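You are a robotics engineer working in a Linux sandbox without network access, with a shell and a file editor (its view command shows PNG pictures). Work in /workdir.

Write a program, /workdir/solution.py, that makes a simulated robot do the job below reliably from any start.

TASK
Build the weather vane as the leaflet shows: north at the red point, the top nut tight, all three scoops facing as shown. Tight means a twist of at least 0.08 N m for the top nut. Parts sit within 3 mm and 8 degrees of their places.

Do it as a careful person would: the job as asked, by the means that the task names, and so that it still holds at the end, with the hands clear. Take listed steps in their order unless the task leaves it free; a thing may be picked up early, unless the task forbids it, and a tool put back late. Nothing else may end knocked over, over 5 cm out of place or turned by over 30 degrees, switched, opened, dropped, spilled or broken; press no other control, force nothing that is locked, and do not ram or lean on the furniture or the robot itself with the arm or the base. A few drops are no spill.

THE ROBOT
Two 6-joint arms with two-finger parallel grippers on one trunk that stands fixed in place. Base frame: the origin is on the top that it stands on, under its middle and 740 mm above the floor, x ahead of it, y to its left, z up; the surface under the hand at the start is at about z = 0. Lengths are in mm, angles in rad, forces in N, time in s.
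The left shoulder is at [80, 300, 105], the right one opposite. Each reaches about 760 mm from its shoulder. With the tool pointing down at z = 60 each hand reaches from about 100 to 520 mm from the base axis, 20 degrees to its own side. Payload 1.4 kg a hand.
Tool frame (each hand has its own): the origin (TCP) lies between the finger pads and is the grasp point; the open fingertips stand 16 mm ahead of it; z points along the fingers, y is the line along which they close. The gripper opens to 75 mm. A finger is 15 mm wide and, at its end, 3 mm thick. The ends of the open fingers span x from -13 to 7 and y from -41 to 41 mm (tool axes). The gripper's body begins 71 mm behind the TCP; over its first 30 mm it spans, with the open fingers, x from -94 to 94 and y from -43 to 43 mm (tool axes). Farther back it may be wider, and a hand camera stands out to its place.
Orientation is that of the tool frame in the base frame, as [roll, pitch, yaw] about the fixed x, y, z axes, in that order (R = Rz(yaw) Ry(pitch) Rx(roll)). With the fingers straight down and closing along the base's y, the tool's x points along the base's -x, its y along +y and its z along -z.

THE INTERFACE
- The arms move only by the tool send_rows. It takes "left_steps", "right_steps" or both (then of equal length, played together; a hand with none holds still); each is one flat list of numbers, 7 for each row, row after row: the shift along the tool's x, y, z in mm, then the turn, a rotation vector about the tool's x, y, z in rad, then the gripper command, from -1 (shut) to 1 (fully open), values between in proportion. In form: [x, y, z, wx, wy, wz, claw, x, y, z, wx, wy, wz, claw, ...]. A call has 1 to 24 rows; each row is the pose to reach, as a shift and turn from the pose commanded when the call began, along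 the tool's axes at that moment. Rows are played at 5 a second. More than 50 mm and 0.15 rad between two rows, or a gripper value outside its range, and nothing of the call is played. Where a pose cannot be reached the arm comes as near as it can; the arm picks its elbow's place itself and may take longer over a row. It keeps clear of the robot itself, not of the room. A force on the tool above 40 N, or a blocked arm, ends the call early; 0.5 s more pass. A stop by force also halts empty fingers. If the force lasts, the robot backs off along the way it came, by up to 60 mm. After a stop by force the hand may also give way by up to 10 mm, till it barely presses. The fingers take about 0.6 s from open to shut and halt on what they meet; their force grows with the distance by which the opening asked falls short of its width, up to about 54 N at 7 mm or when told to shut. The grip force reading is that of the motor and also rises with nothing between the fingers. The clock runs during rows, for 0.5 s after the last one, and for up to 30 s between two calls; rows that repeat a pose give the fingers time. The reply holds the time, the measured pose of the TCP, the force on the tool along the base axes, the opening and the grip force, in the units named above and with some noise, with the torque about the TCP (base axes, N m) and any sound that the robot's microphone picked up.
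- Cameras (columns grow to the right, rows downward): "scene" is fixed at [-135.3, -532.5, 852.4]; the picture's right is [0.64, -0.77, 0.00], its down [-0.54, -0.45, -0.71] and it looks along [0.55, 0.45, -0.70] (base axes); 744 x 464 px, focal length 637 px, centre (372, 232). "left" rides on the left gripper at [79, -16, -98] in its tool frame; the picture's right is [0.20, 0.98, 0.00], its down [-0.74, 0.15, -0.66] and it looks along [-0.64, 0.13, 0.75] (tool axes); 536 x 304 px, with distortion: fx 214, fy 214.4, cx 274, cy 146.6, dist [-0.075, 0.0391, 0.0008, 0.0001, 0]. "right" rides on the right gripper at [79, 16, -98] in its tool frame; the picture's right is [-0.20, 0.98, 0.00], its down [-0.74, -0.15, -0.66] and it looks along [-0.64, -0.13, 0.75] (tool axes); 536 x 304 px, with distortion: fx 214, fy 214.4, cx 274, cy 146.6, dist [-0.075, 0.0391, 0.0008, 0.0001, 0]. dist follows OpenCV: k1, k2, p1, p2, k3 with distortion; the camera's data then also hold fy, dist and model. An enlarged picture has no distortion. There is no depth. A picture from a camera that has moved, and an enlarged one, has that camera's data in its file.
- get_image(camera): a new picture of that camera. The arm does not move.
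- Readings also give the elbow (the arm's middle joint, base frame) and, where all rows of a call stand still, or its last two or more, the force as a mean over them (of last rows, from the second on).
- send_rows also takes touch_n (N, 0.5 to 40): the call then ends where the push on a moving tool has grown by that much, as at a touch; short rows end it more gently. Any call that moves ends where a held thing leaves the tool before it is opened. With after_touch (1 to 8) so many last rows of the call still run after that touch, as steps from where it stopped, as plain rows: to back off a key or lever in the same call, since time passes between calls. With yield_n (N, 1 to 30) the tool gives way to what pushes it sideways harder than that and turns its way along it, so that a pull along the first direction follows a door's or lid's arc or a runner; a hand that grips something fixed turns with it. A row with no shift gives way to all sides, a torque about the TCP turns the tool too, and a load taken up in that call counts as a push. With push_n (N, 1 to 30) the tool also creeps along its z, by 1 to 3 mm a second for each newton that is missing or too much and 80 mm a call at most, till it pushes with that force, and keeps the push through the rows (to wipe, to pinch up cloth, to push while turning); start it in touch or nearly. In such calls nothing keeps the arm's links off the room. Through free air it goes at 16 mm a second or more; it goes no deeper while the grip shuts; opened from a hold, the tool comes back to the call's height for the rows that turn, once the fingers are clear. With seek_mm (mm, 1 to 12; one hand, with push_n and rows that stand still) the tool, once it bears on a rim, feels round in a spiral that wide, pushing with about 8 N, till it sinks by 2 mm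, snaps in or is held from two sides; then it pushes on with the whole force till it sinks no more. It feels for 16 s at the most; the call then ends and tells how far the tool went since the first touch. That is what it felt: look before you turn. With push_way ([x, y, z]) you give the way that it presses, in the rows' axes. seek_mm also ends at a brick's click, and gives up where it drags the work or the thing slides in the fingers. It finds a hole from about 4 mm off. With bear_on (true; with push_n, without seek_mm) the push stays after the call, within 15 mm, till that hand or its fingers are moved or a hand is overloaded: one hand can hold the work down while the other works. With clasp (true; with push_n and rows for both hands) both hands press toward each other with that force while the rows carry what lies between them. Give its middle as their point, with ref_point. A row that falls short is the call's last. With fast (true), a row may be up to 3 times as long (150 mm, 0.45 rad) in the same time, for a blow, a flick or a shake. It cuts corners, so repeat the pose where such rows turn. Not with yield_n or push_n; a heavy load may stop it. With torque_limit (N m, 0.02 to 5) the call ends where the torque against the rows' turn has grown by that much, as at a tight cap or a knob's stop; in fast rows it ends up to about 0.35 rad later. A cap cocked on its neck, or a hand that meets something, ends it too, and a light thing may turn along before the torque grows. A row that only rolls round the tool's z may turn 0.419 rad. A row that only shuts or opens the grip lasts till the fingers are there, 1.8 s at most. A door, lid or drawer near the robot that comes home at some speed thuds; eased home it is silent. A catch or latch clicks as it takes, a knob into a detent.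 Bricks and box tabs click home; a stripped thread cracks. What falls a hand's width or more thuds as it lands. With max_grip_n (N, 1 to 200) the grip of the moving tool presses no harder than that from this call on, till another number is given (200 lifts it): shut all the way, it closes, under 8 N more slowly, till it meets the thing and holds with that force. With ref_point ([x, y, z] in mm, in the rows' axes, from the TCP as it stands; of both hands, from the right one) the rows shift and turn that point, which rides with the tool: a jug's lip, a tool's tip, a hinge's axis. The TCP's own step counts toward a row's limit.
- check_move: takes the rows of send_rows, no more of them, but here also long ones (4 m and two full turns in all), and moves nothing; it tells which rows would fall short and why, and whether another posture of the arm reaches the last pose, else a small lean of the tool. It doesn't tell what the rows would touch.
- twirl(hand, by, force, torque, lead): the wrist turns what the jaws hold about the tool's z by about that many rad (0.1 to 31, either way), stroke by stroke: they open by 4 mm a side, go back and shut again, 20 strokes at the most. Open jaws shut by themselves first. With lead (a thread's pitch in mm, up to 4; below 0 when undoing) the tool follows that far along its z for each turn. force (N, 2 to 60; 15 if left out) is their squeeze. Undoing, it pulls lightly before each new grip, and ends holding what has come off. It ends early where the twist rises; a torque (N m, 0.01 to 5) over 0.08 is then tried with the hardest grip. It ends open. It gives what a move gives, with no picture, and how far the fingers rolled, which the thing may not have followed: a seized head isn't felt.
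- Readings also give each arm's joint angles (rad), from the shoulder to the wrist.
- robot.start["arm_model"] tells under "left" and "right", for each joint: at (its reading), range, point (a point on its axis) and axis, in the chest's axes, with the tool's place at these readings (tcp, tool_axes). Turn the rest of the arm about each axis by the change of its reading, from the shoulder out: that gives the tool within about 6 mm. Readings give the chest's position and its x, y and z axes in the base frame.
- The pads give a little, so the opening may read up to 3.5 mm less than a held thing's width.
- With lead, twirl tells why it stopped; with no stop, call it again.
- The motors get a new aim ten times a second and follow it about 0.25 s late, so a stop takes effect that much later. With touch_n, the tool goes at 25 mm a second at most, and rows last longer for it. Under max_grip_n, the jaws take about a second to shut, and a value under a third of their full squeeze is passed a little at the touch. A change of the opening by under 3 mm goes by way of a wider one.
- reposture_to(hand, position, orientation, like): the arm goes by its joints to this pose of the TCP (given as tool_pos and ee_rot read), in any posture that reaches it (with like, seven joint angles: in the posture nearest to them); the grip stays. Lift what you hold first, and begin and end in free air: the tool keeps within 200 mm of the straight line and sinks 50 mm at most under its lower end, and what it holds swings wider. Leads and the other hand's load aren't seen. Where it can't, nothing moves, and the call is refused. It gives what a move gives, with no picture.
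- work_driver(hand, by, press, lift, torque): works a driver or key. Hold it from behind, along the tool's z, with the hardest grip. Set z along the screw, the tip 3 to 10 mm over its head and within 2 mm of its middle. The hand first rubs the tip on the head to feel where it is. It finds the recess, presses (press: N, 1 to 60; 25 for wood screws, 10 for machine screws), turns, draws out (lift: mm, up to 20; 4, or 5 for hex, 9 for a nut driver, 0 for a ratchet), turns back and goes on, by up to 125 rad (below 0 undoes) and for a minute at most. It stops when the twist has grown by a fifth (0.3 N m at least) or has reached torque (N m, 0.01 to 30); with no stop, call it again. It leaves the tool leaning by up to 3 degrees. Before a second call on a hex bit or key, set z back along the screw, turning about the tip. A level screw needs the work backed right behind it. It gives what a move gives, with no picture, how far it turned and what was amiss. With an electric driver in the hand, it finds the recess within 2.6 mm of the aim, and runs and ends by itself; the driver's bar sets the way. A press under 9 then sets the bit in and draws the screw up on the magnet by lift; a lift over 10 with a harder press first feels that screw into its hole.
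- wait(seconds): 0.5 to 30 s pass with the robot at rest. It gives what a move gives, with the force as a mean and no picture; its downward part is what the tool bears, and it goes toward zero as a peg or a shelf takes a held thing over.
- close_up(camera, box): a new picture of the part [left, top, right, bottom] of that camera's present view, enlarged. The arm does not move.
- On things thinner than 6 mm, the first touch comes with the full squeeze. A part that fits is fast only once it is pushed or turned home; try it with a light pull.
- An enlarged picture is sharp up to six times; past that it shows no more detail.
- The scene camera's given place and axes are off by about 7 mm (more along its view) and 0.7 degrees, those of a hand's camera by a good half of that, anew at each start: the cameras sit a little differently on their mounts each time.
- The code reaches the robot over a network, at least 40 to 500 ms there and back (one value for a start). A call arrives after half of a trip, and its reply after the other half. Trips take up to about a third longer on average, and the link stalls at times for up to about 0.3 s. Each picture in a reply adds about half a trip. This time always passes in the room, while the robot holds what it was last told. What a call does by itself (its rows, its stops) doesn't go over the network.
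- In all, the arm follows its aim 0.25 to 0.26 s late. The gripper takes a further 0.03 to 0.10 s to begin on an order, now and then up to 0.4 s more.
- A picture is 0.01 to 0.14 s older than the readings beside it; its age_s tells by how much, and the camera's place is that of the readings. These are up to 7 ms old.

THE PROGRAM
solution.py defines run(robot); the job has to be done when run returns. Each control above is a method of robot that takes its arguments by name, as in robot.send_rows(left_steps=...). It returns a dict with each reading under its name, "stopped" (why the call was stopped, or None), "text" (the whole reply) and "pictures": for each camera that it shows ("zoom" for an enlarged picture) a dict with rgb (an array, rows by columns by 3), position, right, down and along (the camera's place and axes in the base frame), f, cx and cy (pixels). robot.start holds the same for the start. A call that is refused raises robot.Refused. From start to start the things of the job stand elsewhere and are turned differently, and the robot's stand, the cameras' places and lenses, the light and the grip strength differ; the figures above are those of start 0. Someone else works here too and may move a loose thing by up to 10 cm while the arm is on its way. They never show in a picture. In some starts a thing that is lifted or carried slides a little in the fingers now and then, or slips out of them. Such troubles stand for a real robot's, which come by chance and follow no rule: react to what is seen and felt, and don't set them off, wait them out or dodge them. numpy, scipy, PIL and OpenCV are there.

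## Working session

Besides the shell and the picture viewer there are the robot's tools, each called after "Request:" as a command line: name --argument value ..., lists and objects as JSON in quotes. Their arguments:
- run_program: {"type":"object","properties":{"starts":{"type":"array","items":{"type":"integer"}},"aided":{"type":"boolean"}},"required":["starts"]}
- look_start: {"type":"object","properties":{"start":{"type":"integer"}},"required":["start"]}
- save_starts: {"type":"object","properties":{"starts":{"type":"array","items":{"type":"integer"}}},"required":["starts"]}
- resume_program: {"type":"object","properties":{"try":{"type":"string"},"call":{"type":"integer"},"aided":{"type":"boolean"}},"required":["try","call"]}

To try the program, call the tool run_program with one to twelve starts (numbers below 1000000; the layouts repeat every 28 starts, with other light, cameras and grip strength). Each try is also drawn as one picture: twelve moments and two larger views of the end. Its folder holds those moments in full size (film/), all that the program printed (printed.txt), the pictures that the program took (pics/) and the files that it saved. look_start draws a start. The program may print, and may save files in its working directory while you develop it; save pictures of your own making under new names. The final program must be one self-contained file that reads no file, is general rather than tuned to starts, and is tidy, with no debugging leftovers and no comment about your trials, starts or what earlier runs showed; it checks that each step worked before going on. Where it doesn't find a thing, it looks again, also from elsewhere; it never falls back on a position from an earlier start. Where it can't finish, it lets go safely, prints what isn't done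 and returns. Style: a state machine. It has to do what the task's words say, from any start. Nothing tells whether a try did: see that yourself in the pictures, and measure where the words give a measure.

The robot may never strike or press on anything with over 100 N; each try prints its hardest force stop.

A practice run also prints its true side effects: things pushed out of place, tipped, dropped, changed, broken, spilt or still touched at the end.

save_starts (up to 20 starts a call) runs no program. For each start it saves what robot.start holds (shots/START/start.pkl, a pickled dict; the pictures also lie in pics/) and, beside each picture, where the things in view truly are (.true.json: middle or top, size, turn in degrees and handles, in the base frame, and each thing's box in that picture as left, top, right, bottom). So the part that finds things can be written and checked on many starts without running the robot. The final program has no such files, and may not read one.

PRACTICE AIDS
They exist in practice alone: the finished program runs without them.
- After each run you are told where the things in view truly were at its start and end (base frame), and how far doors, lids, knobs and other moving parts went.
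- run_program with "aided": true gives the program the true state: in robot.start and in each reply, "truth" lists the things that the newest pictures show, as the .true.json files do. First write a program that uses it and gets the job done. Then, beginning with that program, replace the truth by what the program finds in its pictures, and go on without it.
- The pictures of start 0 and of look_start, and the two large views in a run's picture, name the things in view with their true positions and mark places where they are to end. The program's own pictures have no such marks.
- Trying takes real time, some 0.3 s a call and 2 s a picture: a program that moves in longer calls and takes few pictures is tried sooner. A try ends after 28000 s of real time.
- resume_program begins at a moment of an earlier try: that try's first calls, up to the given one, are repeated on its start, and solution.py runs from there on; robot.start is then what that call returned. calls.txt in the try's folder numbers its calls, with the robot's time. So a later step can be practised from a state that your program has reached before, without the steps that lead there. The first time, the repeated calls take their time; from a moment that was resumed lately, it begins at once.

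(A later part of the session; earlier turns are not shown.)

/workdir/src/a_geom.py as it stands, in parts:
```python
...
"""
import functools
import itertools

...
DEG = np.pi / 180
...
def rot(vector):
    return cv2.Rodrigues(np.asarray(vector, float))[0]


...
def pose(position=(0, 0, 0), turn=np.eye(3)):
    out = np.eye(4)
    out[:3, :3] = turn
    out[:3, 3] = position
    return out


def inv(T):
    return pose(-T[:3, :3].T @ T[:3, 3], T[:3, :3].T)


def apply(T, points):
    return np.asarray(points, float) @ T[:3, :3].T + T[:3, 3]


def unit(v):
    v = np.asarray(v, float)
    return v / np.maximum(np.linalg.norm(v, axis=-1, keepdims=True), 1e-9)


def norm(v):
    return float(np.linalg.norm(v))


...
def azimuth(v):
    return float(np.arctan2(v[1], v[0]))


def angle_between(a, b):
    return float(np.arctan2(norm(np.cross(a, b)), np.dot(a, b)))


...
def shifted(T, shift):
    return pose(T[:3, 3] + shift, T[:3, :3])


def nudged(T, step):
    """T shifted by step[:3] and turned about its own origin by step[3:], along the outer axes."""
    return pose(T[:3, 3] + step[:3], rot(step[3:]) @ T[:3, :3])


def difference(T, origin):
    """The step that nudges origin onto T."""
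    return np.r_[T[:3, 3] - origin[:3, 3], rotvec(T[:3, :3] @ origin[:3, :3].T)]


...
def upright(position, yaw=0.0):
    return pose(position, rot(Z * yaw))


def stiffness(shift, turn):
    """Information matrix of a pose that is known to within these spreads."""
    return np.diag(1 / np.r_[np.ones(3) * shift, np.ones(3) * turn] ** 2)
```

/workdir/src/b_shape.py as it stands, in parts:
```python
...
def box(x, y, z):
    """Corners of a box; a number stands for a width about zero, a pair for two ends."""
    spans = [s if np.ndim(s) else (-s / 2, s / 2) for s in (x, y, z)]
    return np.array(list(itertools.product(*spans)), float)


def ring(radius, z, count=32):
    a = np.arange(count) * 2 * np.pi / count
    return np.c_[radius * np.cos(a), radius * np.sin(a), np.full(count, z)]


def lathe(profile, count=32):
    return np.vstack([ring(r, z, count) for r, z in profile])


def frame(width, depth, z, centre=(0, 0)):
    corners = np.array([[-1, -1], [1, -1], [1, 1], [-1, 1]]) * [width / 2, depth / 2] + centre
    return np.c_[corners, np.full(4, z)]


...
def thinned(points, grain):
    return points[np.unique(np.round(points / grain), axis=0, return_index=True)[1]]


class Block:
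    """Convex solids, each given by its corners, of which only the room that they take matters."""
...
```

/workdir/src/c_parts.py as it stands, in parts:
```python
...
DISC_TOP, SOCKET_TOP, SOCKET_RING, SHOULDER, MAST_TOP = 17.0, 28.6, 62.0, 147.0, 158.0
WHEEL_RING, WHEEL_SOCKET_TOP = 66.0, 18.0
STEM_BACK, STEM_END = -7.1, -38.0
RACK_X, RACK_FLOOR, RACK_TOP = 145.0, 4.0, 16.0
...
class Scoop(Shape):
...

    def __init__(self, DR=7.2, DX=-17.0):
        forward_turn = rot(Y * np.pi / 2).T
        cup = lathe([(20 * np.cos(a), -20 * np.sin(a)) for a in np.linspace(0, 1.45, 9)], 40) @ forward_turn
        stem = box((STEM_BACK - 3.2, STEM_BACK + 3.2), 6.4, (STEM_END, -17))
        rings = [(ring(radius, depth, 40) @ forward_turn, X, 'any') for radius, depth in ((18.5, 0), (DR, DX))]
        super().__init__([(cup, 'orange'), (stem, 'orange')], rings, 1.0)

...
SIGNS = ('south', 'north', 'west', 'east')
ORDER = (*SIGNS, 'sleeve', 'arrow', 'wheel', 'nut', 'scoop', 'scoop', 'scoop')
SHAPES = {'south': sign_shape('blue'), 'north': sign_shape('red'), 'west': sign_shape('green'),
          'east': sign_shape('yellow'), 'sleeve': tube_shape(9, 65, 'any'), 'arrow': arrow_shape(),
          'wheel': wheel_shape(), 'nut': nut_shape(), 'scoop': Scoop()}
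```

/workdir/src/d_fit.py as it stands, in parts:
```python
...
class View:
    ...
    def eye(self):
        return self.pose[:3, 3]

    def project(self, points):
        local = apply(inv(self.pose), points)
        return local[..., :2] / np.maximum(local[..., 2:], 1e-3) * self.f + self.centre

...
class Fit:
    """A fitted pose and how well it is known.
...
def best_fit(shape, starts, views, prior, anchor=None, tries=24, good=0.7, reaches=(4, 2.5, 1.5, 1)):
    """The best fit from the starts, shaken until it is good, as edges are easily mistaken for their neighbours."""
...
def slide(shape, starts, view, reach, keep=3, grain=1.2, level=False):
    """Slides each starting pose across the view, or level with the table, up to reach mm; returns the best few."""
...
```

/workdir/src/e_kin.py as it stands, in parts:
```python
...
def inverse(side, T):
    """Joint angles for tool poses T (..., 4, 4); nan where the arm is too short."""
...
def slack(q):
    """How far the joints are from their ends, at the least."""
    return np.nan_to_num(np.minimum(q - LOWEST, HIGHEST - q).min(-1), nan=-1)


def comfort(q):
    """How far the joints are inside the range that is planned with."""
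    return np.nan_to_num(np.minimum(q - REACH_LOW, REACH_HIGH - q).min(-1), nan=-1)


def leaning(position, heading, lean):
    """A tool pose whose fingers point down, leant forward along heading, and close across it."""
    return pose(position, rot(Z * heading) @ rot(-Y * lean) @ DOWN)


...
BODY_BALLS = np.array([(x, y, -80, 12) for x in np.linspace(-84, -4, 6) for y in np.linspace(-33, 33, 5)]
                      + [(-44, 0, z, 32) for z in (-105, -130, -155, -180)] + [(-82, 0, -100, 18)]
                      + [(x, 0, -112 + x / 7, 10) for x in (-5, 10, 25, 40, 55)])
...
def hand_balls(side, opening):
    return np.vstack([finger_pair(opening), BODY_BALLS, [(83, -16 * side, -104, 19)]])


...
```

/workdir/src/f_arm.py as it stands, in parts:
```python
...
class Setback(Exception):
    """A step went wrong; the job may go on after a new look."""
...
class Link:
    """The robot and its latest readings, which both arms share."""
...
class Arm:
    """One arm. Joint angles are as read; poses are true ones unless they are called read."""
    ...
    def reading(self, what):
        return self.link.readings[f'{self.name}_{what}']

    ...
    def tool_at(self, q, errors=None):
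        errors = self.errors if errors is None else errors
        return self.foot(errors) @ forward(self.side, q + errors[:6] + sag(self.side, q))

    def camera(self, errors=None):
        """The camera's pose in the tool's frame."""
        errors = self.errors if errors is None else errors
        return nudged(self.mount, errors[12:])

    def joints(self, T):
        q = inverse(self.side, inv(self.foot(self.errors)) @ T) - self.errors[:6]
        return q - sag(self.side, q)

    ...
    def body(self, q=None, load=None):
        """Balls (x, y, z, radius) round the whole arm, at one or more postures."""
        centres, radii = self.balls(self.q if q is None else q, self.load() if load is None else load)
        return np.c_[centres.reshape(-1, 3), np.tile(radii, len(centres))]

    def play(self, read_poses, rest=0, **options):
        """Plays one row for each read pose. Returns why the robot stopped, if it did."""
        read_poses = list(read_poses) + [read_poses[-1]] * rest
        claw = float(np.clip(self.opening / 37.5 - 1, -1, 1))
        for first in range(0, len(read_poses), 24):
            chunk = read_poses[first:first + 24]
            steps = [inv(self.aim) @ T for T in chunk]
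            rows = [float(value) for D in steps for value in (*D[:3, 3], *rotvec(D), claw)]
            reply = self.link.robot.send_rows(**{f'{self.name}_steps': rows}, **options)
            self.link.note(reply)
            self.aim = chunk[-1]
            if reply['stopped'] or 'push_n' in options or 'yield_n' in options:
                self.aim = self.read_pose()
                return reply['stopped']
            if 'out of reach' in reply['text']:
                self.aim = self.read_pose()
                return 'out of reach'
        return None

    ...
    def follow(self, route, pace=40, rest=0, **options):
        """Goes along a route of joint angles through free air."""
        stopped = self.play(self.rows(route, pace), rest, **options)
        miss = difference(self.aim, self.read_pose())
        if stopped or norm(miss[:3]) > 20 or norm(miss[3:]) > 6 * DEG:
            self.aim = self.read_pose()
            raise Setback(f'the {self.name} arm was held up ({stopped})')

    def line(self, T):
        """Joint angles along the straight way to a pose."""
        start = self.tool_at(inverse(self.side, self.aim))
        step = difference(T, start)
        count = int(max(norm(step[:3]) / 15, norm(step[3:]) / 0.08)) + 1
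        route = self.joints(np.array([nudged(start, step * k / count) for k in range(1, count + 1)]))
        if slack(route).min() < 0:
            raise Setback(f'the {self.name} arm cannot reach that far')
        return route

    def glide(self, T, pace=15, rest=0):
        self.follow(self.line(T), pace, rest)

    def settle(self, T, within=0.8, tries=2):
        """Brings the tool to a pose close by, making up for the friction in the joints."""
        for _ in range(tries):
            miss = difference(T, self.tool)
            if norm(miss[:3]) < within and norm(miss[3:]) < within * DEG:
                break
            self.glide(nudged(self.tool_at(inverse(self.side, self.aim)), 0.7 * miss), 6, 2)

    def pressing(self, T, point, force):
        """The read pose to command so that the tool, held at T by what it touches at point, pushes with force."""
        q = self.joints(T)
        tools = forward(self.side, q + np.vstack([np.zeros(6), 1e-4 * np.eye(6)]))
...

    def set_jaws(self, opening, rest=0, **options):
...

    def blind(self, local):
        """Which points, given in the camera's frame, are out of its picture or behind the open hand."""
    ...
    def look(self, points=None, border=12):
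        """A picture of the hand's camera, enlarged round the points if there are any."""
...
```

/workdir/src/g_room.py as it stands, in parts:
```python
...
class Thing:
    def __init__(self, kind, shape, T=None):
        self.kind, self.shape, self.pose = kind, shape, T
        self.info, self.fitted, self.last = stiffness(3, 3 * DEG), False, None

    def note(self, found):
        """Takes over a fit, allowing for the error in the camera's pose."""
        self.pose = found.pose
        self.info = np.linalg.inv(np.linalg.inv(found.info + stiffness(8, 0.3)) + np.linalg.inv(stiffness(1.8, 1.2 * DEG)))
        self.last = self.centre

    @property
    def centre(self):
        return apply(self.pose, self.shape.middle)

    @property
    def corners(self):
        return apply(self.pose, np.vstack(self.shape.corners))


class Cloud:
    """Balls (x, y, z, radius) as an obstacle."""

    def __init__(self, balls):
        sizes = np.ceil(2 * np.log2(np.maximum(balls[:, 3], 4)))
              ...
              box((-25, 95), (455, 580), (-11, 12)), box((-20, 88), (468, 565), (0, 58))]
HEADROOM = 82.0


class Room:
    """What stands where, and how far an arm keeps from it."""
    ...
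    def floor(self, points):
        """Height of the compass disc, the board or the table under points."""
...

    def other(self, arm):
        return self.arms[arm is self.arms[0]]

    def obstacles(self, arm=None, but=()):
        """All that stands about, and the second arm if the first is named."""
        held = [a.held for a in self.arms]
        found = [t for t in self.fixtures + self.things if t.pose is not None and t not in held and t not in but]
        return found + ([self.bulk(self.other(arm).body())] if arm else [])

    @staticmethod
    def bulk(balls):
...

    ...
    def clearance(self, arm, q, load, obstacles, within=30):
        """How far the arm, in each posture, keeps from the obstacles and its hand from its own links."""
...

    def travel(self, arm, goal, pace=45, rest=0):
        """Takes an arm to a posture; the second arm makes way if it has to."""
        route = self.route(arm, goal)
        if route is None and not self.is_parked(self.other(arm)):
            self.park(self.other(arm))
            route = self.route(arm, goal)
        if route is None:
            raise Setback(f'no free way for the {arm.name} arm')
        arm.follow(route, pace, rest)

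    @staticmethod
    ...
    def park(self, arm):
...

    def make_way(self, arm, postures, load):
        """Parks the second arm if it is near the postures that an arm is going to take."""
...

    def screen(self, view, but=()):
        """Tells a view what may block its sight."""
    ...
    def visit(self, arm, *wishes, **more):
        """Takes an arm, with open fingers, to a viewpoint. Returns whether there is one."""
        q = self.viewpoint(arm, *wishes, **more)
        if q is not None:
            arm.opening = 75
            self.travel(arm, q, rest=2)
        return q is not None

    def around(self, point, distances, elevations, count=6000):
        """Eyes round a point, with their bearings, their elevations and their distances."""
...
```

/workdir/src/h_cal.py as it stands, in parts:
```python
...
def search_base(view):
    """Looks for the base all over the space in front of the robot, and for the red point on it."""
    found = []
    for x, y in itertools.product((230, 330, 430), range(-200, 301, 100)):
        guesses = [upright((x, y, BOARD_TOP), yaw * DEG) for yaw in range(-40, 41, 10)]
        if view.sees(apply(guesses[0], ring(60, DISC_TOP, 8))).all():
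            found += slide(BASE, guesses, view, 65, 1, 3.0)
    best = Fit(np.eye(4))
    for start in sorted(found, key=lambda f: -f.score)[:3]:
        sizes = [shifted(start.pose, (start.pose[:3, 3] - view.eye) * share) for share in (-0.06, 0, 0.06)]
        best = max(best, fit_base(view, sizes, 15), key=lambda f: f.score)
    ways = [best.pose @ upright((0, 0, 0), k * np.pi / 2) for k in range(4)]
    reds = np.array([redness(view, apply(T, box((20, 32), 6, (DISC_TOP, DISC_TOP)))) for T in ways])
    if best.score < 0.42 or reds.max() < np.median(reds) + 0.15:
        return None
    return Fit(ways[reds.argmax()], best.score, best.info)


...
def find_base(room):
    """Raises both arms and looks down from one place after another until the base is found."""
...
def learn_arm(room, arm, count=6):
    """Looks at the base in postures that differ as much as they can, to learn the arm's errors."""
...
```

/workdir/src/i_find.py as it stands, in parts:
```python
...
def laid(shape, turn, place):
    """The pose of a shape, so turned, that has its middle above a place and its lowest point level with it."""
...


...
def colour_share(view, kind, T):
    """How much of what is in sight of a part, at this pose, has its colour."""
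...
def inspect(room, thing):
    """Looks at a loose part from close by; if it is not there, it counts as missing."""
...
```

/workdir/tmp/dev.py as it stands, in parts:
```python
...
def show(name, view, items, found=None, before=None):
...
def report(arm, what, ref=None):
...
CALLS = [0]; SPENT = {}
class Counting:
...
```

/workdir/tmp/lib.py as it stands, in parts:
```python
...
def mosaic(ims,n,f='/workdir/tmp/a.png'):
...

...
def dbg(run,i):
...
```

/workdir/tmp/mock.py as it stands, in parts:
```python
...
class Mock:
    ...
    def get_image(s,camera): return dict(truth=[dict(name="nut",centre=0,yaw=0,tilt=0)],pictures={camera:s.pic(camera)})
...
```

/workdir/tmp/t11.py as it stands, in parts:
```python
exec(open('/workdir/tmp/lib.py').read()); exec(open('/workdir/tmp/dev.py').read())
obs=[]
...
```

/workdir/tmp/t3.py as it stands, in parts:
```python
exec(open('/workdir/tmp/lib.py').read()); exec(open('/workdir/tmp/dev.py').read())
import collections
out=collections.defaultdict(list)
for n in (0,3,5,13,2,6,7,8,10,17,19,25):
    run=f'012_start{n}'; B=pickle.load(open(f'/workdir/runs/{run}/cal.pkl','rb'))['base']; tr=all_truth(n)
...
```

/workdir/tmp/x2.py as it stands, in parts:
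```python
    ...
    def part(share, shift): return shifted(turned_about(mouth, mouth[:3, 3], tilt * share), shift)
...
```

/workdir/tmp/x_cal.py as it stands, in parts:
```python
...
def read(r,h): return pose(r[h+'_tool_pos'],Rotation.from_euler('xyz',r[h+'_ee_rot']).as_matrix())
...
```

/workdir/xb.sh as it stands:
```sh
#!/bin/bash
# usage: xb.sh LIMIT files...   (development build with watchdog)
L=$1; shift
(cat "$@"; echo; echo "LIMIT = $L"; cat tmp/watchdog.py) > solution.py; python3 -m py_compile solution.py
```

View /workdir/tmp/a.png

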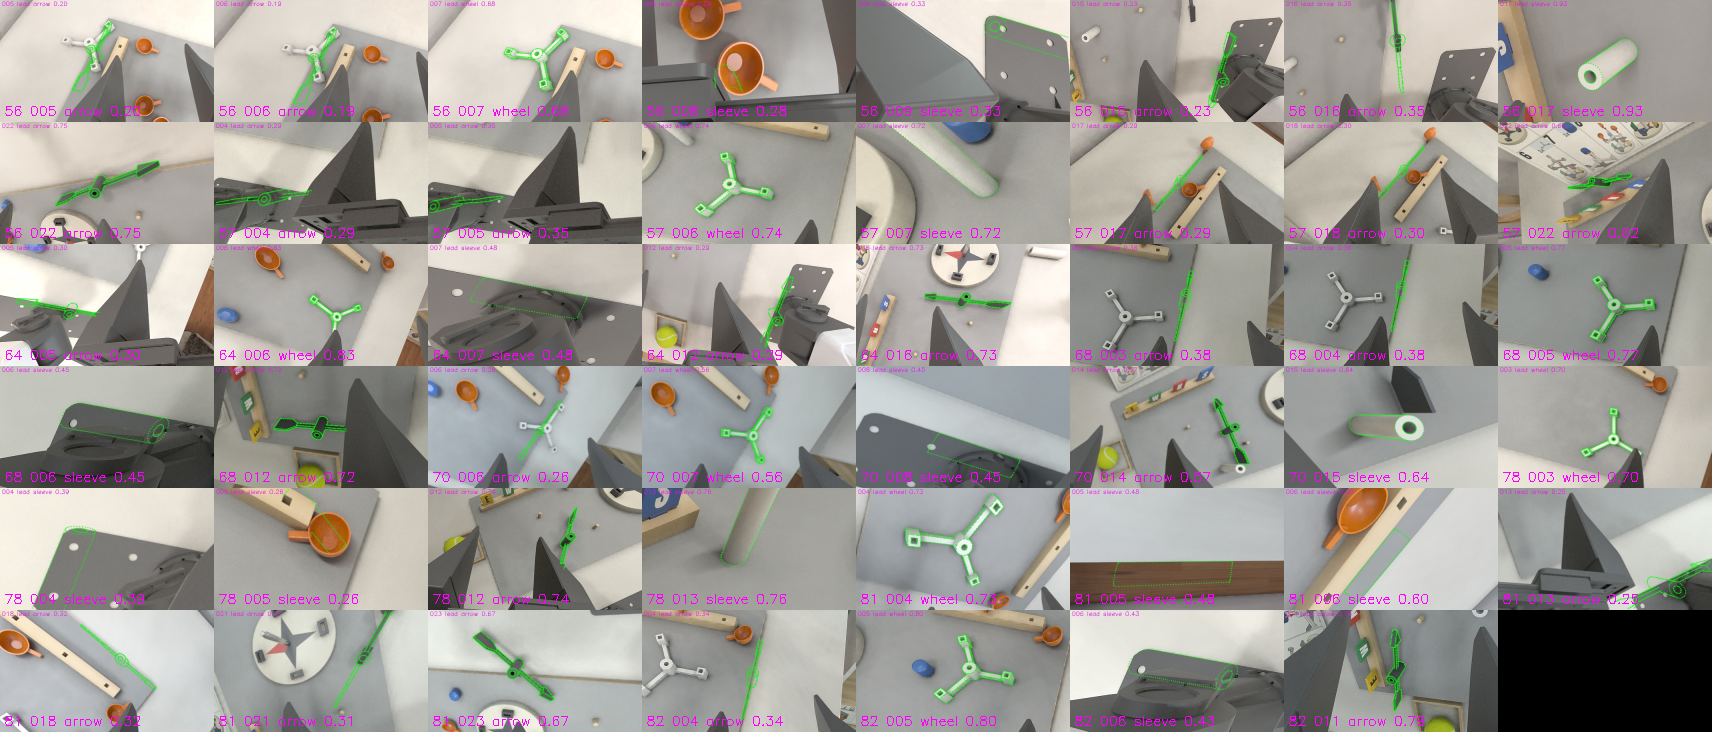

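```bash
cd /workdir; cat > tmp/t12.py <<'E'
exec(open('/workdir/tmp/lib.py').read())
out=[]
for run in sorted(glob.glob('runs/01[01248]_start*'))+glob.glob('runs/009_*'):
    run=run.split('/')[1]
    for f in sorted(glob.glob(f'runs/{run}/dbg/*.pkl')):
        i=int(f[-7:-4]); 
        try: v,items,b=dbg(run,i)
        except Exception as e: continue
        if not items: continue
        k=[k for k in SIGNS if SHAPES[k] is items[0][0]]
        if not k: continue
        T=items[0][1]; d=unit(v.eye-T[:3,3]); c=d@T[:3,0]
        if abs(c)>0.3:
            p=v.project(apply(T,[0,0,28])); x=int(np.clip(p[0]-80,0,v.size[0]-160)); y=int(np.clip(p[1]-80,0,v.size[1]-160))
            im=(255*(v.rgb[y:y+160,x:x+160]/255.)**.7).astype(np.uint8).copy()
            cv2.putText(im,'%s %s'%(k[0],'back' if d[0]>0 else 'front'),(2,12),0,0.45,(255,0,255),1); out.append((d[0],im))
out.sort(key=lambda o:-o[0]); print(len(out),[round(o[0],2) for o in out[:10]])
mosaic([o[1] for o in out[:8]+out[-8:]],8)
E
python3 tmp/t12.py
```

```text
76 [np.float64(0.36), np.float64(-0.3), np.float64(-0.37), np.float64(-0.38), np.float64(-0.4), np.float64(-0.4), np.float64(-0.4), np.float64(-0.42), np.float64(-0.42), np.float64(-0.42)]
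```

View /workdir/tmp/a.png

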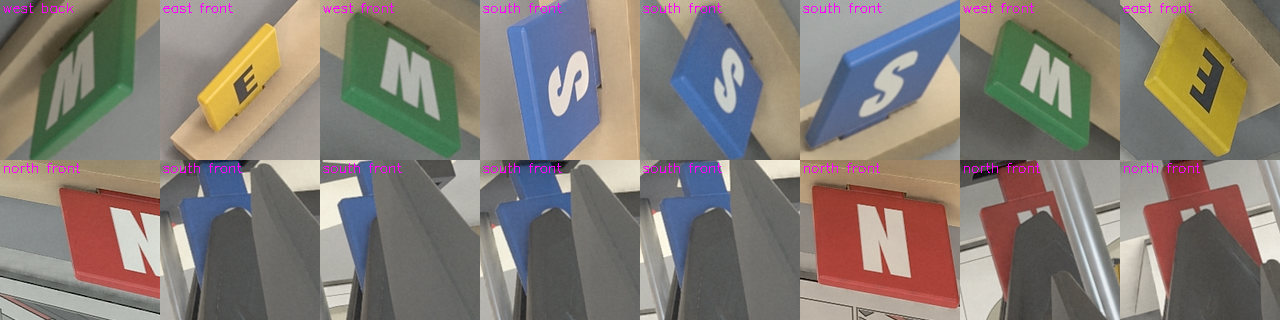

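```bash
cd /workdir; cp -r src tmp/src_0110; python3 - <<'E'
import re
def sub(f,a,b,n=1):
    s=open(f).read(); assert a in s,(f,a); open(f,'w').write(s.replace(a,b) if n==0 else s.replace(a,b,n))
sub('src/a_geom.py','''def stiffness(shift, turn):''','''def spin(yaw):
    return upright((0, 0, 0), yaw)


def stiffness(shift, turn):''')
sub('src/c_parts.py','WHEEL_RING, WHEEL_SOCKET_TOP = 66.0, 18.0\nSTEM_BACK, STEM_END = -7.1, -38.0','WHEEL_RING, WHEEL_SOCKET_FLOOR, WHEEL_SOCKET_TOP = 66.0, 4.0, 18.0\nSTEM_BACK, STEM_END = -7.0, -38.0')
sub('src/c_parts.py','def __init__(self, DR=7.2, DX=-17.0):','def __init__(self):')
sub('src/c_parts.py','((18.5, 0), (DR, DX))','((18.5, 0), (7.2, -16.9))')
sub('src/h_cal.py','best.pose @ upright((0, 0, 0), k * np.pi / 2)','best.pose @ spin(k * np.pi / 2)')
sub('src/f_arm.py','''        claw = float(''','''        if not np.isfinite(read_poses).all():
            raise Setback(f'the {self.name} arm cannot reach that far')
        claw = float(''')
sub('src/f_arm.py','''    @property
    def tool(self):
        return self.tool_at(self.q)
''','''    @property
    def tool(self):
        return self.tool_at(self.q)

    @property
    def aimed(self):
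        """Where the tool would be if it had followed its command."""
        return self.tool_at(inverse(self.side, self.aim))

    @property
    def empty(self):
        return self.reading('grip_width') < 1.2
''')
sub('src/f_arm.py','start = self.tool_at(inverse(self.side, self.aim))','start = self.aimed')
sub('src/f_arm.py','nudged(self.tool_at(inverse(self.side, self.aim)), 0.7 * miss)','nudged(self.aimed, 0.7 * miss)')
sub('src/g_room.py','''        self.info, self.fitted, self.last = stiffness(3, 3 * DEG), False, None
''','''        self.info, self.fitted, self.last = stiffness(3, 3 * DEG), False, None

    def moved(self, move):
        return Thing(self.kind, self.shape, move @ self.pose)
''')
sub('src/g_room.py','''HEADROOM = 82.0
''','''ARROW_SWEEP = Block(lathe([(91, 85), (91, 120)], 24))
HEADROOM = 82.0
''')
sub('src/g_room.py','''    def other(self, arm):''','''    def part(self, kind):
        return next(thing for thing in self.things if thing.kind == kind)

    def rotor(self):
        """The wheel and the scoops on it."""
        return [thing for thing in self.things if thing.fitted and thing.kind in ('wheel', 'scoop')]

    def about_mast(self, yaw):
        return self.base.pose @ spin(yaw) @ inv(self.base.pose)

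    def other(self, arm):''')
sub('src/g_room.py','''        return found + ([self.bulk(self.other(arm).body())] if arm else [])
''','''        if self.part('arrow').fitted and self.part('arrow') not in but:
            found.append(Thing('sweep', ARROW_SWEEP, self.base.pose))
        return found + ([self.bulk(self.other(arm).body())] if arm else [])
''')
E
cat > src/j_grip.py <<'E'


# ---------------------------------------------------------------- choosing a grip

BACK_OFF = 48.0


@functools.cache
def grip_table(kind):
    """Tool poses in a part's frame that grip it, with the part's width between the pads and a cost."""
    rows = []

    def add(turn, point, width, cost, depths):
        for depth, extra in depths:
            rows.append((pose(point, turn) @ pose((3, 0, -depth)), width, cost + extra))

    def lean_turn(heading, lean):
        return leaning((0, 0, 0), heading * DEG, lean * DEG)[:3, :3]

    if kind in SIGNS:
        for heading, lean in itertools.product((90, 270), range(-90, 91, 10)):
            add(lean_turn(heading, lean), (0, 0, 33), 5, abs(lean - 10) / 90, ((6, 0), (11, 0.3)))
        for heading, lean in itertools.product((0, 180), range(-100, 101, 10)):
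            add(lean_turn(heading, lean), (0, 0, 31), 34, 1.2 + abs(lean) / 200, ((7, 0), (11, 0.2), (13, 0.5)))
    elif kind == 'scoop':
        for twist, lean, flip in itertools.product(range(-75, 76, 15), range(-180, 180, 15), (0, 180)):
            turn = rot(X * twist * DEG) @ lean_turn(180, lean) @ rot(Z * flip * DEG)
            add(turn, (-1.5, 0, 0), 40, abs(twist) / 70 + 0.3 * bool(flip) + abs(lean - 55) / 200, ((6, 0), (10, 0.4)))
    else:
        width, heights, ideal = {'sleeve': (18, ((55, 0), (44, 0.4)), 45), 'arrow': (19, ((33, 0), (27, 0.3)), 35),
                                 'wheel': (24, ((13, 0), (15.5, 0.3), (18, 0.9)), 30), 'nut': (26, ((11, 0),), 35)}[kind]
        for heading, lean, (height, cost) in itertools.product(range(0, 360, 15), range(-20, 121, 10), heights):
            add(lean_turn(heading, lean), (0, 0, height), width, cost + abs(lean - ideal) / 80, ((6, 0), (10.5, 0.3)))
    poses, widths, costs = (np.array(column) for column in zip(*rows))
    good = np.ones(len(poses), bool)
    for width in np.unique(widths):
        for spare, back in ((3, 0), (14, 0), (14, 12), (14, 25)):
            balls, some = hand_balls(0, width + spare), good & (widths == width)
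            centres = (balls[:, :3] - back * Z) @ poses[some, :3, :3].transpose(0, 2, 1) + poses[some, None, :3, 3]
            good[some] = (SHAPES[kind].gap(centres, balls[:, 3] + 1) - balls[:, 3]).min(1) > 0.8
    return poses[good], widths[good], costs[good]


def raised_by(T, heights):
    """Poses (..., 4, 4) moved up by each of the heights, which make a new last axis."""
    return T[..., None, :, :] + np.array([pose(Z * height) - np.eye(4) for height in heights])


def backed_by(T, distances):
    return T[..., None, :, :] @ np.array([pose(-Z * distance) for distance in distances])


def strain(q, grace=0.0):
    """The cost of a row of postures (..., n, 6): none where all joints are well inside their ranges."""
    spare = comfort(q).min(-1)
    return np.where(spare > -grace, 1.5 * np.maximum(1 - spare / 0.22, 0) ** 2 + 0.1 * np.abs(q[..., 0, 4]), np.inf)


def squeeze(gap, least):
    """The cost of passing an obstacle at this distance."""
    return float(1.5 * max(1 - (gap - least) / 8, 0) ** 2) if gap > least else np.inf


class Goal:
    """Poses that will do for a part, their costs, and how far above them its way down begins.

    turns tell for each pose how far the wheel has to be turned first.
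    """

    def __init__(self, poses, rise, costs=0.0, turns=0.0):
        self.poses, self.rise = np.array(poses), rise
        self.costs, self.turns = np.zeros(len(self.poses)) + costs, np.zeros(len(self.poses)) + turns


class Plan:
    """Which arm takes a part by which grip, how much wider it opens, and to which pose of a goal it goes."""

    def __init__(self, arm, grip, width, spare, goal, choice, cost):
        self.arm, self.grip, self.width, self.spare, self.cost = arm, grip, width, spare, cost
        self.seat, self.rise, self.turn = goal.poses[choice], goal.rise, goal.turns[choice]


class Planner:
    """Finds grips by which a part can be taken from where it is and be set where it is to go."""

    def __init__(self, room, thing):
        self.room, self.thing = room, thing
        self.grips, self.widths, self.costs = grip_table(thing.kind)
        self.obstacles = room.obstacles(but=[thing])

    @staticmethod
    def taking(arm, tools):
        return arm.joints(np.concatenate([backed_by(tools, (0, 12, 28, BACK_OFF)), raised_by(tools, (20,))], -3))

    def room_to_take(self, arm, q, width):
        """The cost of the room round the open fingers, and how much wider than the part they open."""
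        best = np.inf, 0
        for spare, extra in ((24, 0), (14, 0.3), (8, 0.9)):
            gap = self.room.clearance(arm, q, hand_balls(arm.side, width + spare), self.obstacles, 10)
            best = min(best, (extra + squeeze(gap.min(), 1.0), spare))
            if best[0] <= extra + 0.3:
                break
        return best

    def room_to_set(self, arm, grip, width, goal, choice, grace=0.0):
        """The cost of the room round the hand on its way down to a pose of the goal and back."""
        tool, heights = goal.poses[choice] @ grip, np.linspace(0, goal.rise, int(goal.rise / 30) + 2)
        q = arm.joints(np.concatenate([backed_by(tool, (0, 15, 35)), raised_by(tool, heights[1:])]))
        if comfort(q).min() <= -grace:
            return np.inf
        move, rotor = self.room.about_mast(goal.turns[choice]), self.room.rotor()
        obstacles = [thing.moved(move) if thing in rotor else thing for thing in self.obstacles]
        return squeeze(self.room.clearance(arm, q, hand_balls(arm.side, width + 9), obstacles, 10).min(), 1.0 - 30 * grace)

    @staticmethod
    def reach(arm, grips, goal, grace=0.0):
        """The cost of the arm's postures at a goal, for each grip and each of its poses."""
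        ends = arm.joints(raised_by(goal.poses[None] @ grips[:, None], (0, goal.rise)))
        return goal.costs + strain(ends, grace) + 0.15 * np.nan_to_num(np.abs(ends[..., 0, 5]))

    def plan(self, start, goal, effort=500):
        """The cheapest plan from a start pose to a goal, or None."""
        pairs, postures = [], {}
        for arm in self.room.arms:
            postures[arm.side] = self.taking(arm, start @ self.grips)
            costs = self.costs + strain(postures[arm.side])
            some = np.nonzero(np.isfinite(costs))[0]
            total = costs[some, None] + self.reach(arm, self.grips[some], goal)
            pairs += [(total[i, k], arm.side, some[i], k) for i, k in zip(*np.nonzero(np.isfinite(total)))]
        best, taken, checks = None, {}, 0
        for cost, side, i, k in sorted(pairs):
            if checks > effort or (best and best.cost <= cost + 0.1):
                break
            arm = self.room.arms[side < 0]
            if (side, i) not in taken:
                taken[side, i], checks = self.room_to_take(arm, postures[side][i], self.widths[i]), checks + 1
            cost += taken[side, i][0]
            if cost < (best.cost - 0.1 if best else np.inf):
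                cost, checks = cost + self.room_to_set(arm, self.grips[i], self.widths[i], goal, k), checks + 1
                if cost < (best.cost if best else np.inf):
                    best = Plan(arm, self.grips[i], self.widths[i], taken[side, i][1], goal, k, cost)
        return best

    def plan_held(self, arm, goal, grace=0.04):
        """The cheapest plan for the part as it now lies in the hand, or None."""
        grip, width, best = inv(arm.grip), arm.reading('grip_width') + 1.5, None
        costs = self.reach(arm, grip[None], goal, grace)[0]
        for k in np.argsort(costs)[:60]:
            if costs[k] >= (best.cost - 0.1 if best else np.inf):
                break
            cost = costs[k] + self.room_to_set(arm, grip, width, goal, k, grace)
            if cost < (best.cost if best else np.inf):
                best = Plan(arm, grip, width, 9, goal, k, cost)
        return best
E
cat > tmp/t13.py <<'E'
exec(open('/workdir/tmp/lib.py').read()); exec(open('/workdir/tmp/dev.py').read())
from scipy.spatial.transform import Rotation
for k in ('south','sleeve','arrow','wheel','nut','scoop'):
    t=time.time(); g=grip_table(k); print(k,len(g[0]),round(time.time()-t,1))
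E
python3 tmp/t13.py
```

```text
south 202 0.0
sleeve 1440 0.1
arrow 501 0.2
wheel 353 0.3
nut 720 0.1
scoop 625 0.1
```

```bash
cd /workdir; cat runs/017_start0/printed.txt | cut -c1-110 | head -24; sed -n 1,70p tmp/x3.py | grep -n "go(\|stages\|bear" 
```

```text
grip 12 8.7 25.0
   15 lag 0.70 0.12 ([320.0, 0.0, 170.0], 30.0, 0) 110.0  []
   30 lag 1.01 0.13 ([320.0, 0.0, 170.0], 30.0, 0) 110.0  []
   50 lag 0.86 0.12 ([320.0, 0.0, 170.0], 30.0, 0) 110.0  []
   70 lag 1.01 0.07 ([320.0, 0.0, 170.0], 30.0, 0) 110.0  []
grip 20 16.2 25.0
   15 lag 1.49 0.25 ([320.0, 0.0, 170.0], 30.0, 0) 110.0  []
   30 lag 1.44 0.19 ([320.0, 0.0, 170.0], 30.0, 0) 110.0  []
   50 lag 1.50 0.29 ([320.0, 0.0, 170.0], 30.0, 0) 110.0  []
   70 lag 1.20 0.23 ([320.0, 0.0, 170.0], 30.0, 0) 110.0  []
grip 30 26.7 25.0
   15 lag 2.14 0.31 ([320.0, 0.0, 170.0], 30.0, 0) 110.0  []
   30 lag 1.83 0.24 ([320.0, 0.0, 170.0], 30.0, 0) 110.0  []
   50 lag 1.68 0.27 ([320.0, 0.0, 170.0], 30.0, 0) 110.0  []
   70 lag 1.76 0.19 ([320.0, 0.0, 170.0], 30.0, 0) 110.0  []
grip 42 37.3 24.6
   15 lag 2.61 0.44 ([320.0, 0.0, 170.0], 29.0, 0) 110.0  []
   30 lag 2.00 0.27 ([320.0, 0.0, 170.0], 29.0, 0) 110.0  []
   50 lag 2.21 0.36 ([320.0, 0.0, 170.0], 29.0, 0) 110.0  []
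   70 lag 2.24 0.26 ([320.0, 0.0, 170.0], 29.0, 0) 110.0  []
grip 200 54.4 24.6
   15 lag 3.27 0.61 ([319.0, 1.0, 170.0], 23.0, 0) 106.0  []
   30 lag 3.90 0.66 ([321.0, 4.0, 170.0], 10.0, 0) 96.0  []
   50 lag 3.69 0.58 ([322.0, 4.0, 170.0], -9.0, 0) 81.0  []
48:        def go(name, *stages):
50:            bear(arm, [last, *stages], 2); last = stages[-1]; report(arm, name, at(top))
52:        depth = go('tip', (at(top - 2), O, 5), (at(top - 4), -0.8 * Z, 3))
54:            if level == 15: depth = go('thread', (at(top - 12), -0.5 * Z, 5), (at(top - 14), -1 * Z, 4))
58:                depth = go('wiggle', (h, -2 * Z + way, 3), (h, -2 * Z - way, 6), (at(top - level), -1 * Z, 3))
63:            h = max(h - 25, 2); go('slide', (at(h), -0.5 * Z, 8))
65:        go('seat', (at(0), -2 * Z, 4)); go('relax', (at(0), O, 3))
```

```bash
cd /workdir; python3 - <<'E'
def sub(f,a,b,n=1):
    s=open(f).read(); assert a in s,(f,a); open(f,'w').write(s.replace(a,b) if n==0 else s.replace(a,b,n))
sub('src/g_room.py','''    def travel(self, arm, goal, pace=45, rest=0):
        """Takes an arm to a posture; the second arm makes way if it has to."""
        route = self.route(arm, goal)
''','''    def travel(self, arm, goal, opening=None):
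        """Takes an arm to a posture, with the jaws at an opening; the second arm makes way if it has to."""
        opening = arm.opening if opening is None else opening
        if opening < arm.opening:
            arm.set_jaws(opening)
        route = self.route(arm, goal)
''')
sub('src/g_room.py','''        arm.follow(route, pace, rest)
''','''        arm.follow(route, 30 if arm.held else 45, 2 * (opening == arm.opening))
        if opening > arm.opening:
            arm.set_jaws(opening)
''')
sub('src/g_room.py','''            arm.opening = 75
            self.travel(arm, q, rest=2)
''','''            self.travel(arm, q, 75)
''')
sub('src/a_geom.py','import functools\n','import collections\nimport functools\n')
E
cat > src/k_work.py <<'E'


# ---------------------------------------------------------------- where the parts go

SIGN_TURNS = {'north': 0, 'west': 1, 'south': 2, 'east': 3}
STACK = {'sleeve': DISC_TOP, 'arrow': DISC_TOP + 65, 'wheel': DISC_TOP + 110, 'nut': SHOULDER + 1}
SCOOP_SEATS = [spin(k * 2 * np.pi / 3) @ upright((WHEEL_RING, -STEM_BACK, WHEEL_SOCKET_FLOOR - STEM_END), np.pi / 2)
               for k in range(3)]


def goal_of(room, kind, turning=None):
    """Where a part is to go; a scoop may count on a turn of the wheel at the cost turning."""
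    base = room.base.pose
    if kind in SIGNS:
        seat = base @ spin(SIGN_TURNS[kind] * np.pi / 2) @ pose((SOCKET_RING, 0, DISC_TOP))
        return Goal([seat, seat @ spin(np.pi)], 24)
    if kind in STACK:
        return Goal([base @ upright(STACK[kind] * Z, yaw * DEG) for yaw in range(0, 360, 10)], MAST_TOP - STACK[kind] + 12)
    seats = [room.part('wheel').pose @ seat for seat in SCOOP_SEATS]
    seats = [seat for seat in seats if all(norm(seat[:3, 3] - thing.pose[:3, 3]) > 30 for thing in room.rotor())]
    turns = np.zeros(1) if turning is None else np.arange(-180, 180, 10) * DEG
    poses = [room.about_mast(turn) @ seat for seat in seats for turn in turns]
    turns = np.tile(turns, len(seats))
    return Goal(poses, WHEEL_SOCKET_TOP - WHEEL_SOCKET_FLOOR + 14, (turns != 0) * (turning or 0) + 0.15 * np.abs(turns), turns)


def resting_places(room, thing, count=7):
    """Poses in which a part lies still, on the spots with the most room round them."""
    shape, radius = thing.shape, norm(thing.shape.half)
    spots = np.array([(x, y, 0.0) for x in range(180, 500, 20) for y in range(-400, 401, 20)])
    spots[:, 2] = room.floor(spots)
    level = np.ptp(room.floor(spots[:, None] + ring(radius + 12, 0, 12)), axis=1) == 0
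    obstacles = room.obstacles(but=[thing, room.board])
    gaps = np.min([t.shape.gap(apply(inv(t.pose), spots + 10 * Z), 200) for t in obstacles], 0) - radius
    costs = np.where(level & (gaps > 15), np.maximum(1 - gaps / 70, 0) + np.linalg.norm(spots - [300, 0, 0], axis=1) / 900, np.inf)
    poses, prices = [], []
    for _ in range(count):
        i = costs.argmin()
        if np.isfinite(costs[i]):
            for rest in STEADY[thing.kind]:
                poses += [laid(shape, turn, spots[i]) for turn in turns_of(rest)]
                prices += [costs[i] + rest[4]] * len(turns_of(rest))
            costs[np.linalg.norm(spots - spots[i], axis=1) < 90] = np.inf
    if not poses:
        raise Setback(f'no free spot to lay the {thing.kind} on')
    return Goal(poses, 25, prices)


def plan_relay(room, thing, planner, goal):
    """A plan that lays a part down so that a second grip can take it to its goal."""
    places = resting_places(room, thing)
    onward = np.full(len(places.poses), np.inf)
    for arm in room.arms:
        ends = planner.costs + planner.reach(arm, planner.grips, goal).min(1)
        grips, ends = planner.grips[np.isfinite(ends)], ends[np.isfinite(ends)]
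        for i, T in enumerate(places.poses if len(grips) else []):
            tools = T @ grips
            high = (tools[:, 2, :3] @ BODY_BALLS[:, :3].T - BODY_BALLS[:, 3]).min(1) + tools[:, 2, 3] > room.floor(T[:3, 3]) + 3
            onward[i] = min(onward[i], np.min((ends + strain(planner.taking(arm, tools)))[high], initial=np.inf))
    places.costs += onward
    for _ in range(5):
        plan = planner.plan(thing.pose, places)
        if plan is None or planner.plan(plan.seat, goal, 200):
            return plan
        places.costs[[norm(difference(T, plan.seat) / [1, 1, 1, 0.02, 0.02, 0.02]) < 40 for T in places.poses]] = np.inf
    return None


# ---------------------------------------------------------------- close looks

def anchor(room, view, target):
    """Corrects the pose of a view by the edges of a thing whose place is known."""
    found = fit(target.shape, target.pose, [room.screen(view, [target])], stiffness(1.0, 0.15 * DEG), (3, 2, 1.2, 0.8))
    show('anchor', view, [(target.shape, found.pose)], found, target.pose)
    if found.score > 0.3:
        view.pose = target.pose @ inv(found.pose) @ view.pose


def look_at(room, arm, thing):
    """Where a loose part is, by a look from the hand that is about to take it; None if it is gone."""
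    view = room.screen(arm.look(thing.corners, 16), [thing])
    starts = [thing.pose] + [start.pose for start in slide(thing.shape, [thing.pose], view, 10, 1, 0.7)]
    found = best_fit(thing.shape, starts, [view], thing.info, tries=12)
    show('look ' + thing.kind, view, [(thing.shape, found.pose)], found, thing.pose)
    there = found.score > 0.33 and colour_share(view, thing.kind, found.pose) > 0.5
    return found.pose if there else None


def fit_held(room, arm, views):
    """Finds how the held part lies between the pads. Returns whether the views show it."""
    if arm.empty:
        raise Setback(f'the {arm.held.kind} has slipped out')
    thing, tool = arm.held, arm.tool
    thing.pose, axes = tool @ arm.grip, np.kron(np.eye(2), tool[:3, :3])
    views = [room.screen(view, [thing]) for view in views]
    rock = 4 * DEG if thing.kind == 'scoop' else 0.7 * DEG
    good = 0.5 if thing.kind == 'scoop' else 0.62

    def prior(shift, turn):
        return axes @ stiffness([shift, 1.0, shift], [rock, turn, rock]) @ axes.T

    sight = unit(thing.centre - views[-1].eye)
    starts = [shifted(thing.pose, depth * sight) for depth in (0, -3.5, 3.5, -7, 7)]
    found = best_fit(thing.shape, starts, views, prior(2, 3 * DEG), tries=16, good=good + 0.08, reaches=(3, 2, 1.2, 0.8))
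    if found.score < good:
        wide, slips = prior(7, 15 * DEG), itertools.product((-7, 0, 7), (-7, 0, 7), range(-30, 31, 10))
        starts = [tool @ pose((x, 0, z + 6), rot(Y * pitch * DEG)) @ pose(-6 * Z) @ arm.grip for x, z, pitch in slips]
        rough = sorted((fit(thing.shape, T, views, wide, (4, 2), 70, thing.pose) for T in starts), key=lambda f: -f.score)
        slid = best_fit(thing.shape, [f.pose for f in rough[:4]], views, wide, thing.pose, 10, good + 0.08, (3, 2, 1.2, 0.8))
        found = slid if slid.score > found.score + 0.05 else found
    for view in views:
        show('held ' + thing.kind, view, [(thing.shape, found.pose)], found, thing.pose)
    if found.score > 0.3:
        arm.grip, thing.pose = inv(tool) @ found.pose, found.pose
    return found.score > 0.3


def read_wheel(room, views, span=60):
    """Finds how far the wheel has turned, within span degrees or whole thirds of a turn. Returns whether it is seen."""
    wheel, rotor = room.part('wheel'), room.rotor()
    views = [room.screen(view, rotor) for view in views]
    starts = [wheel.pose @ spin(yaw * DEG) for yaw in range(-span, span + 1, 3)]
    prior = stiffness(1.5 if len(views) == 1 else 0.6, np.array([0.8, 0.8, 4]) * DEG)
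    fits = [fit(wheel.shape, start.pose, views, prior, (3, 2, 1.2), anchor=pose(wheel.pose[:3, 3], start.pose[:3, :3]))
            for start in slide(wheel.shape, starts, views[0], 4, 3, 0.8)]
    found = max(fits, key=lambda f: f.score, default=Fit(wheel.pose))
    for view in views:
        show('wheel', view, [(wheel.shape, found.pose)], found, wheel.pose)
    if found.score < 0.33:
        return False

    def match(turn):
        places = [room.about_mast(turn) @ thing.pose for thing in rotor if thing is not wheel]
        return sum(colour_share(views[0], 'scoop', T) for T in places) - 0.1 * abs(turn)

    turn = difference(found.pose, wheel.pose)[5]
    turn_rotor(room, max((turn + third * 2 * np.pi / 3 for third in ((-1, 0, 1) if span == 60 else (0,))), key=match))
    return True


def turn_rotor(room, turn):
    for thing in room.rotor():
        thing.pose = room.about_mast(turn) @ thing.pose


def find_wheel(room):
    """Looks at the wheel on the mast from above, to see how it is turned."""
    wheel = room.part('wheel')
    points = apply(wheel.pose, np.vstack([ring(74, 18, 12), ring(40, 8, 6)]))
    for attempt in range(4):
        eyes, _, elevation, distance = room.around(points.mean(0), (190, 330), (25 * DEG, 75 * DEG))
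        costs = distance / 400 - elevation + attempt * room.random.uniform(0, 0.5, len(eyes))
        arm = room.arms[(attempt + 1) % 2]
        if room.visit(arm, points, eyes, costs, subject=room.rotor()) and read_wheel(room, [arm.look(points)]):
            return
    raise Setback('the wheel is not seen on the mast')


def measure(room, arm, lookers, target, points):
    """Finds where the held part is against the target, by pictures that show both."""
    views = [looker.look(points) for looker in lookers]
    if target.kind == 'wheel':
        read_wheel(room, views, 6)
    for view in views:
        anchor(room, view, target)
    if not fit_held(room, arm, views):
        raise Setback(f'the {arm.held.kind} is not seen in the hand')


def side_view(room, arm, postures, points):
    """Sends the second arm to where it sees the points across the first one's line of sight. Returns who can look."""
    helper, middle = room.other(arm), points.mean(0)
    own = azimuth((arm.tool_at(postures[0]) @ arm.camera())[:3, 3] - middle)
    busy = arm.body(postures, hand_balls(arm.side, arm.reading('grip_width') + 4))
    for distances in ((150, 330), (250, 480)):
        eyes, bearing, elevation, distance = room.around(middle, distances, (5 * DEG, 50 * DEG))
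        costs = 1.5 * np.cos(bearing - own) ** 2 + distance / 400 + np.abs(elevation - 20 * DEG)
        if room.visit(helper, points, eyes, costs, busy, 18):
            return [helper, arm]
    return [arm]


def sight_fitted(room, arm, thing):
    """A fit of a part that has been let go at its place, by a picture from where an arm is; None if it is not seen."""
    target = room.part('wheel') if thing.kind == 'scoop' else room.base
    points = np.vstack([thing.corners, apply(thing.pose, box(50, 50, (-20, 0)))])
    if thing.kind in ('scoop', 'wheel'):
        points = np.vstack([points, room.part('wheel').corners])
    if arm.blind(apply(inv(arm.tool @ arm.camera()), thing.corners)).mean() > 0.6:
        return None
    view = arm.look(points)
    if thing.kind in ('scoop', 'wheel') and not read_wheel(room, [view]):
        return None
    anchor(room, view, target)
    room.screen(view, [thing])
    turns = range(-180, 180, 4) if thing.kind == 'arrow' else (0,)
    starts = [start.pose for start in slide(thing.shape, [thing.pose @ spin(turn * DEG) for turn in turns], view, 3, 1)]
    if not starts:
        return None
    seat = pose(thing.pose[:3, 3], starts[0][:3, :3])
    prior = stiffness((1, 1, 4), np.array([2, 2, 3]) * DEG)
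    found = best_fit(thing.shape, [shifted(seat, h * Z) for h in (0, 4, 8, 12)], [view], prior, tries=8, good=0.6)
    show('check ' + thing.kind, view, [(thing.shape, found.pose)], found, seat)
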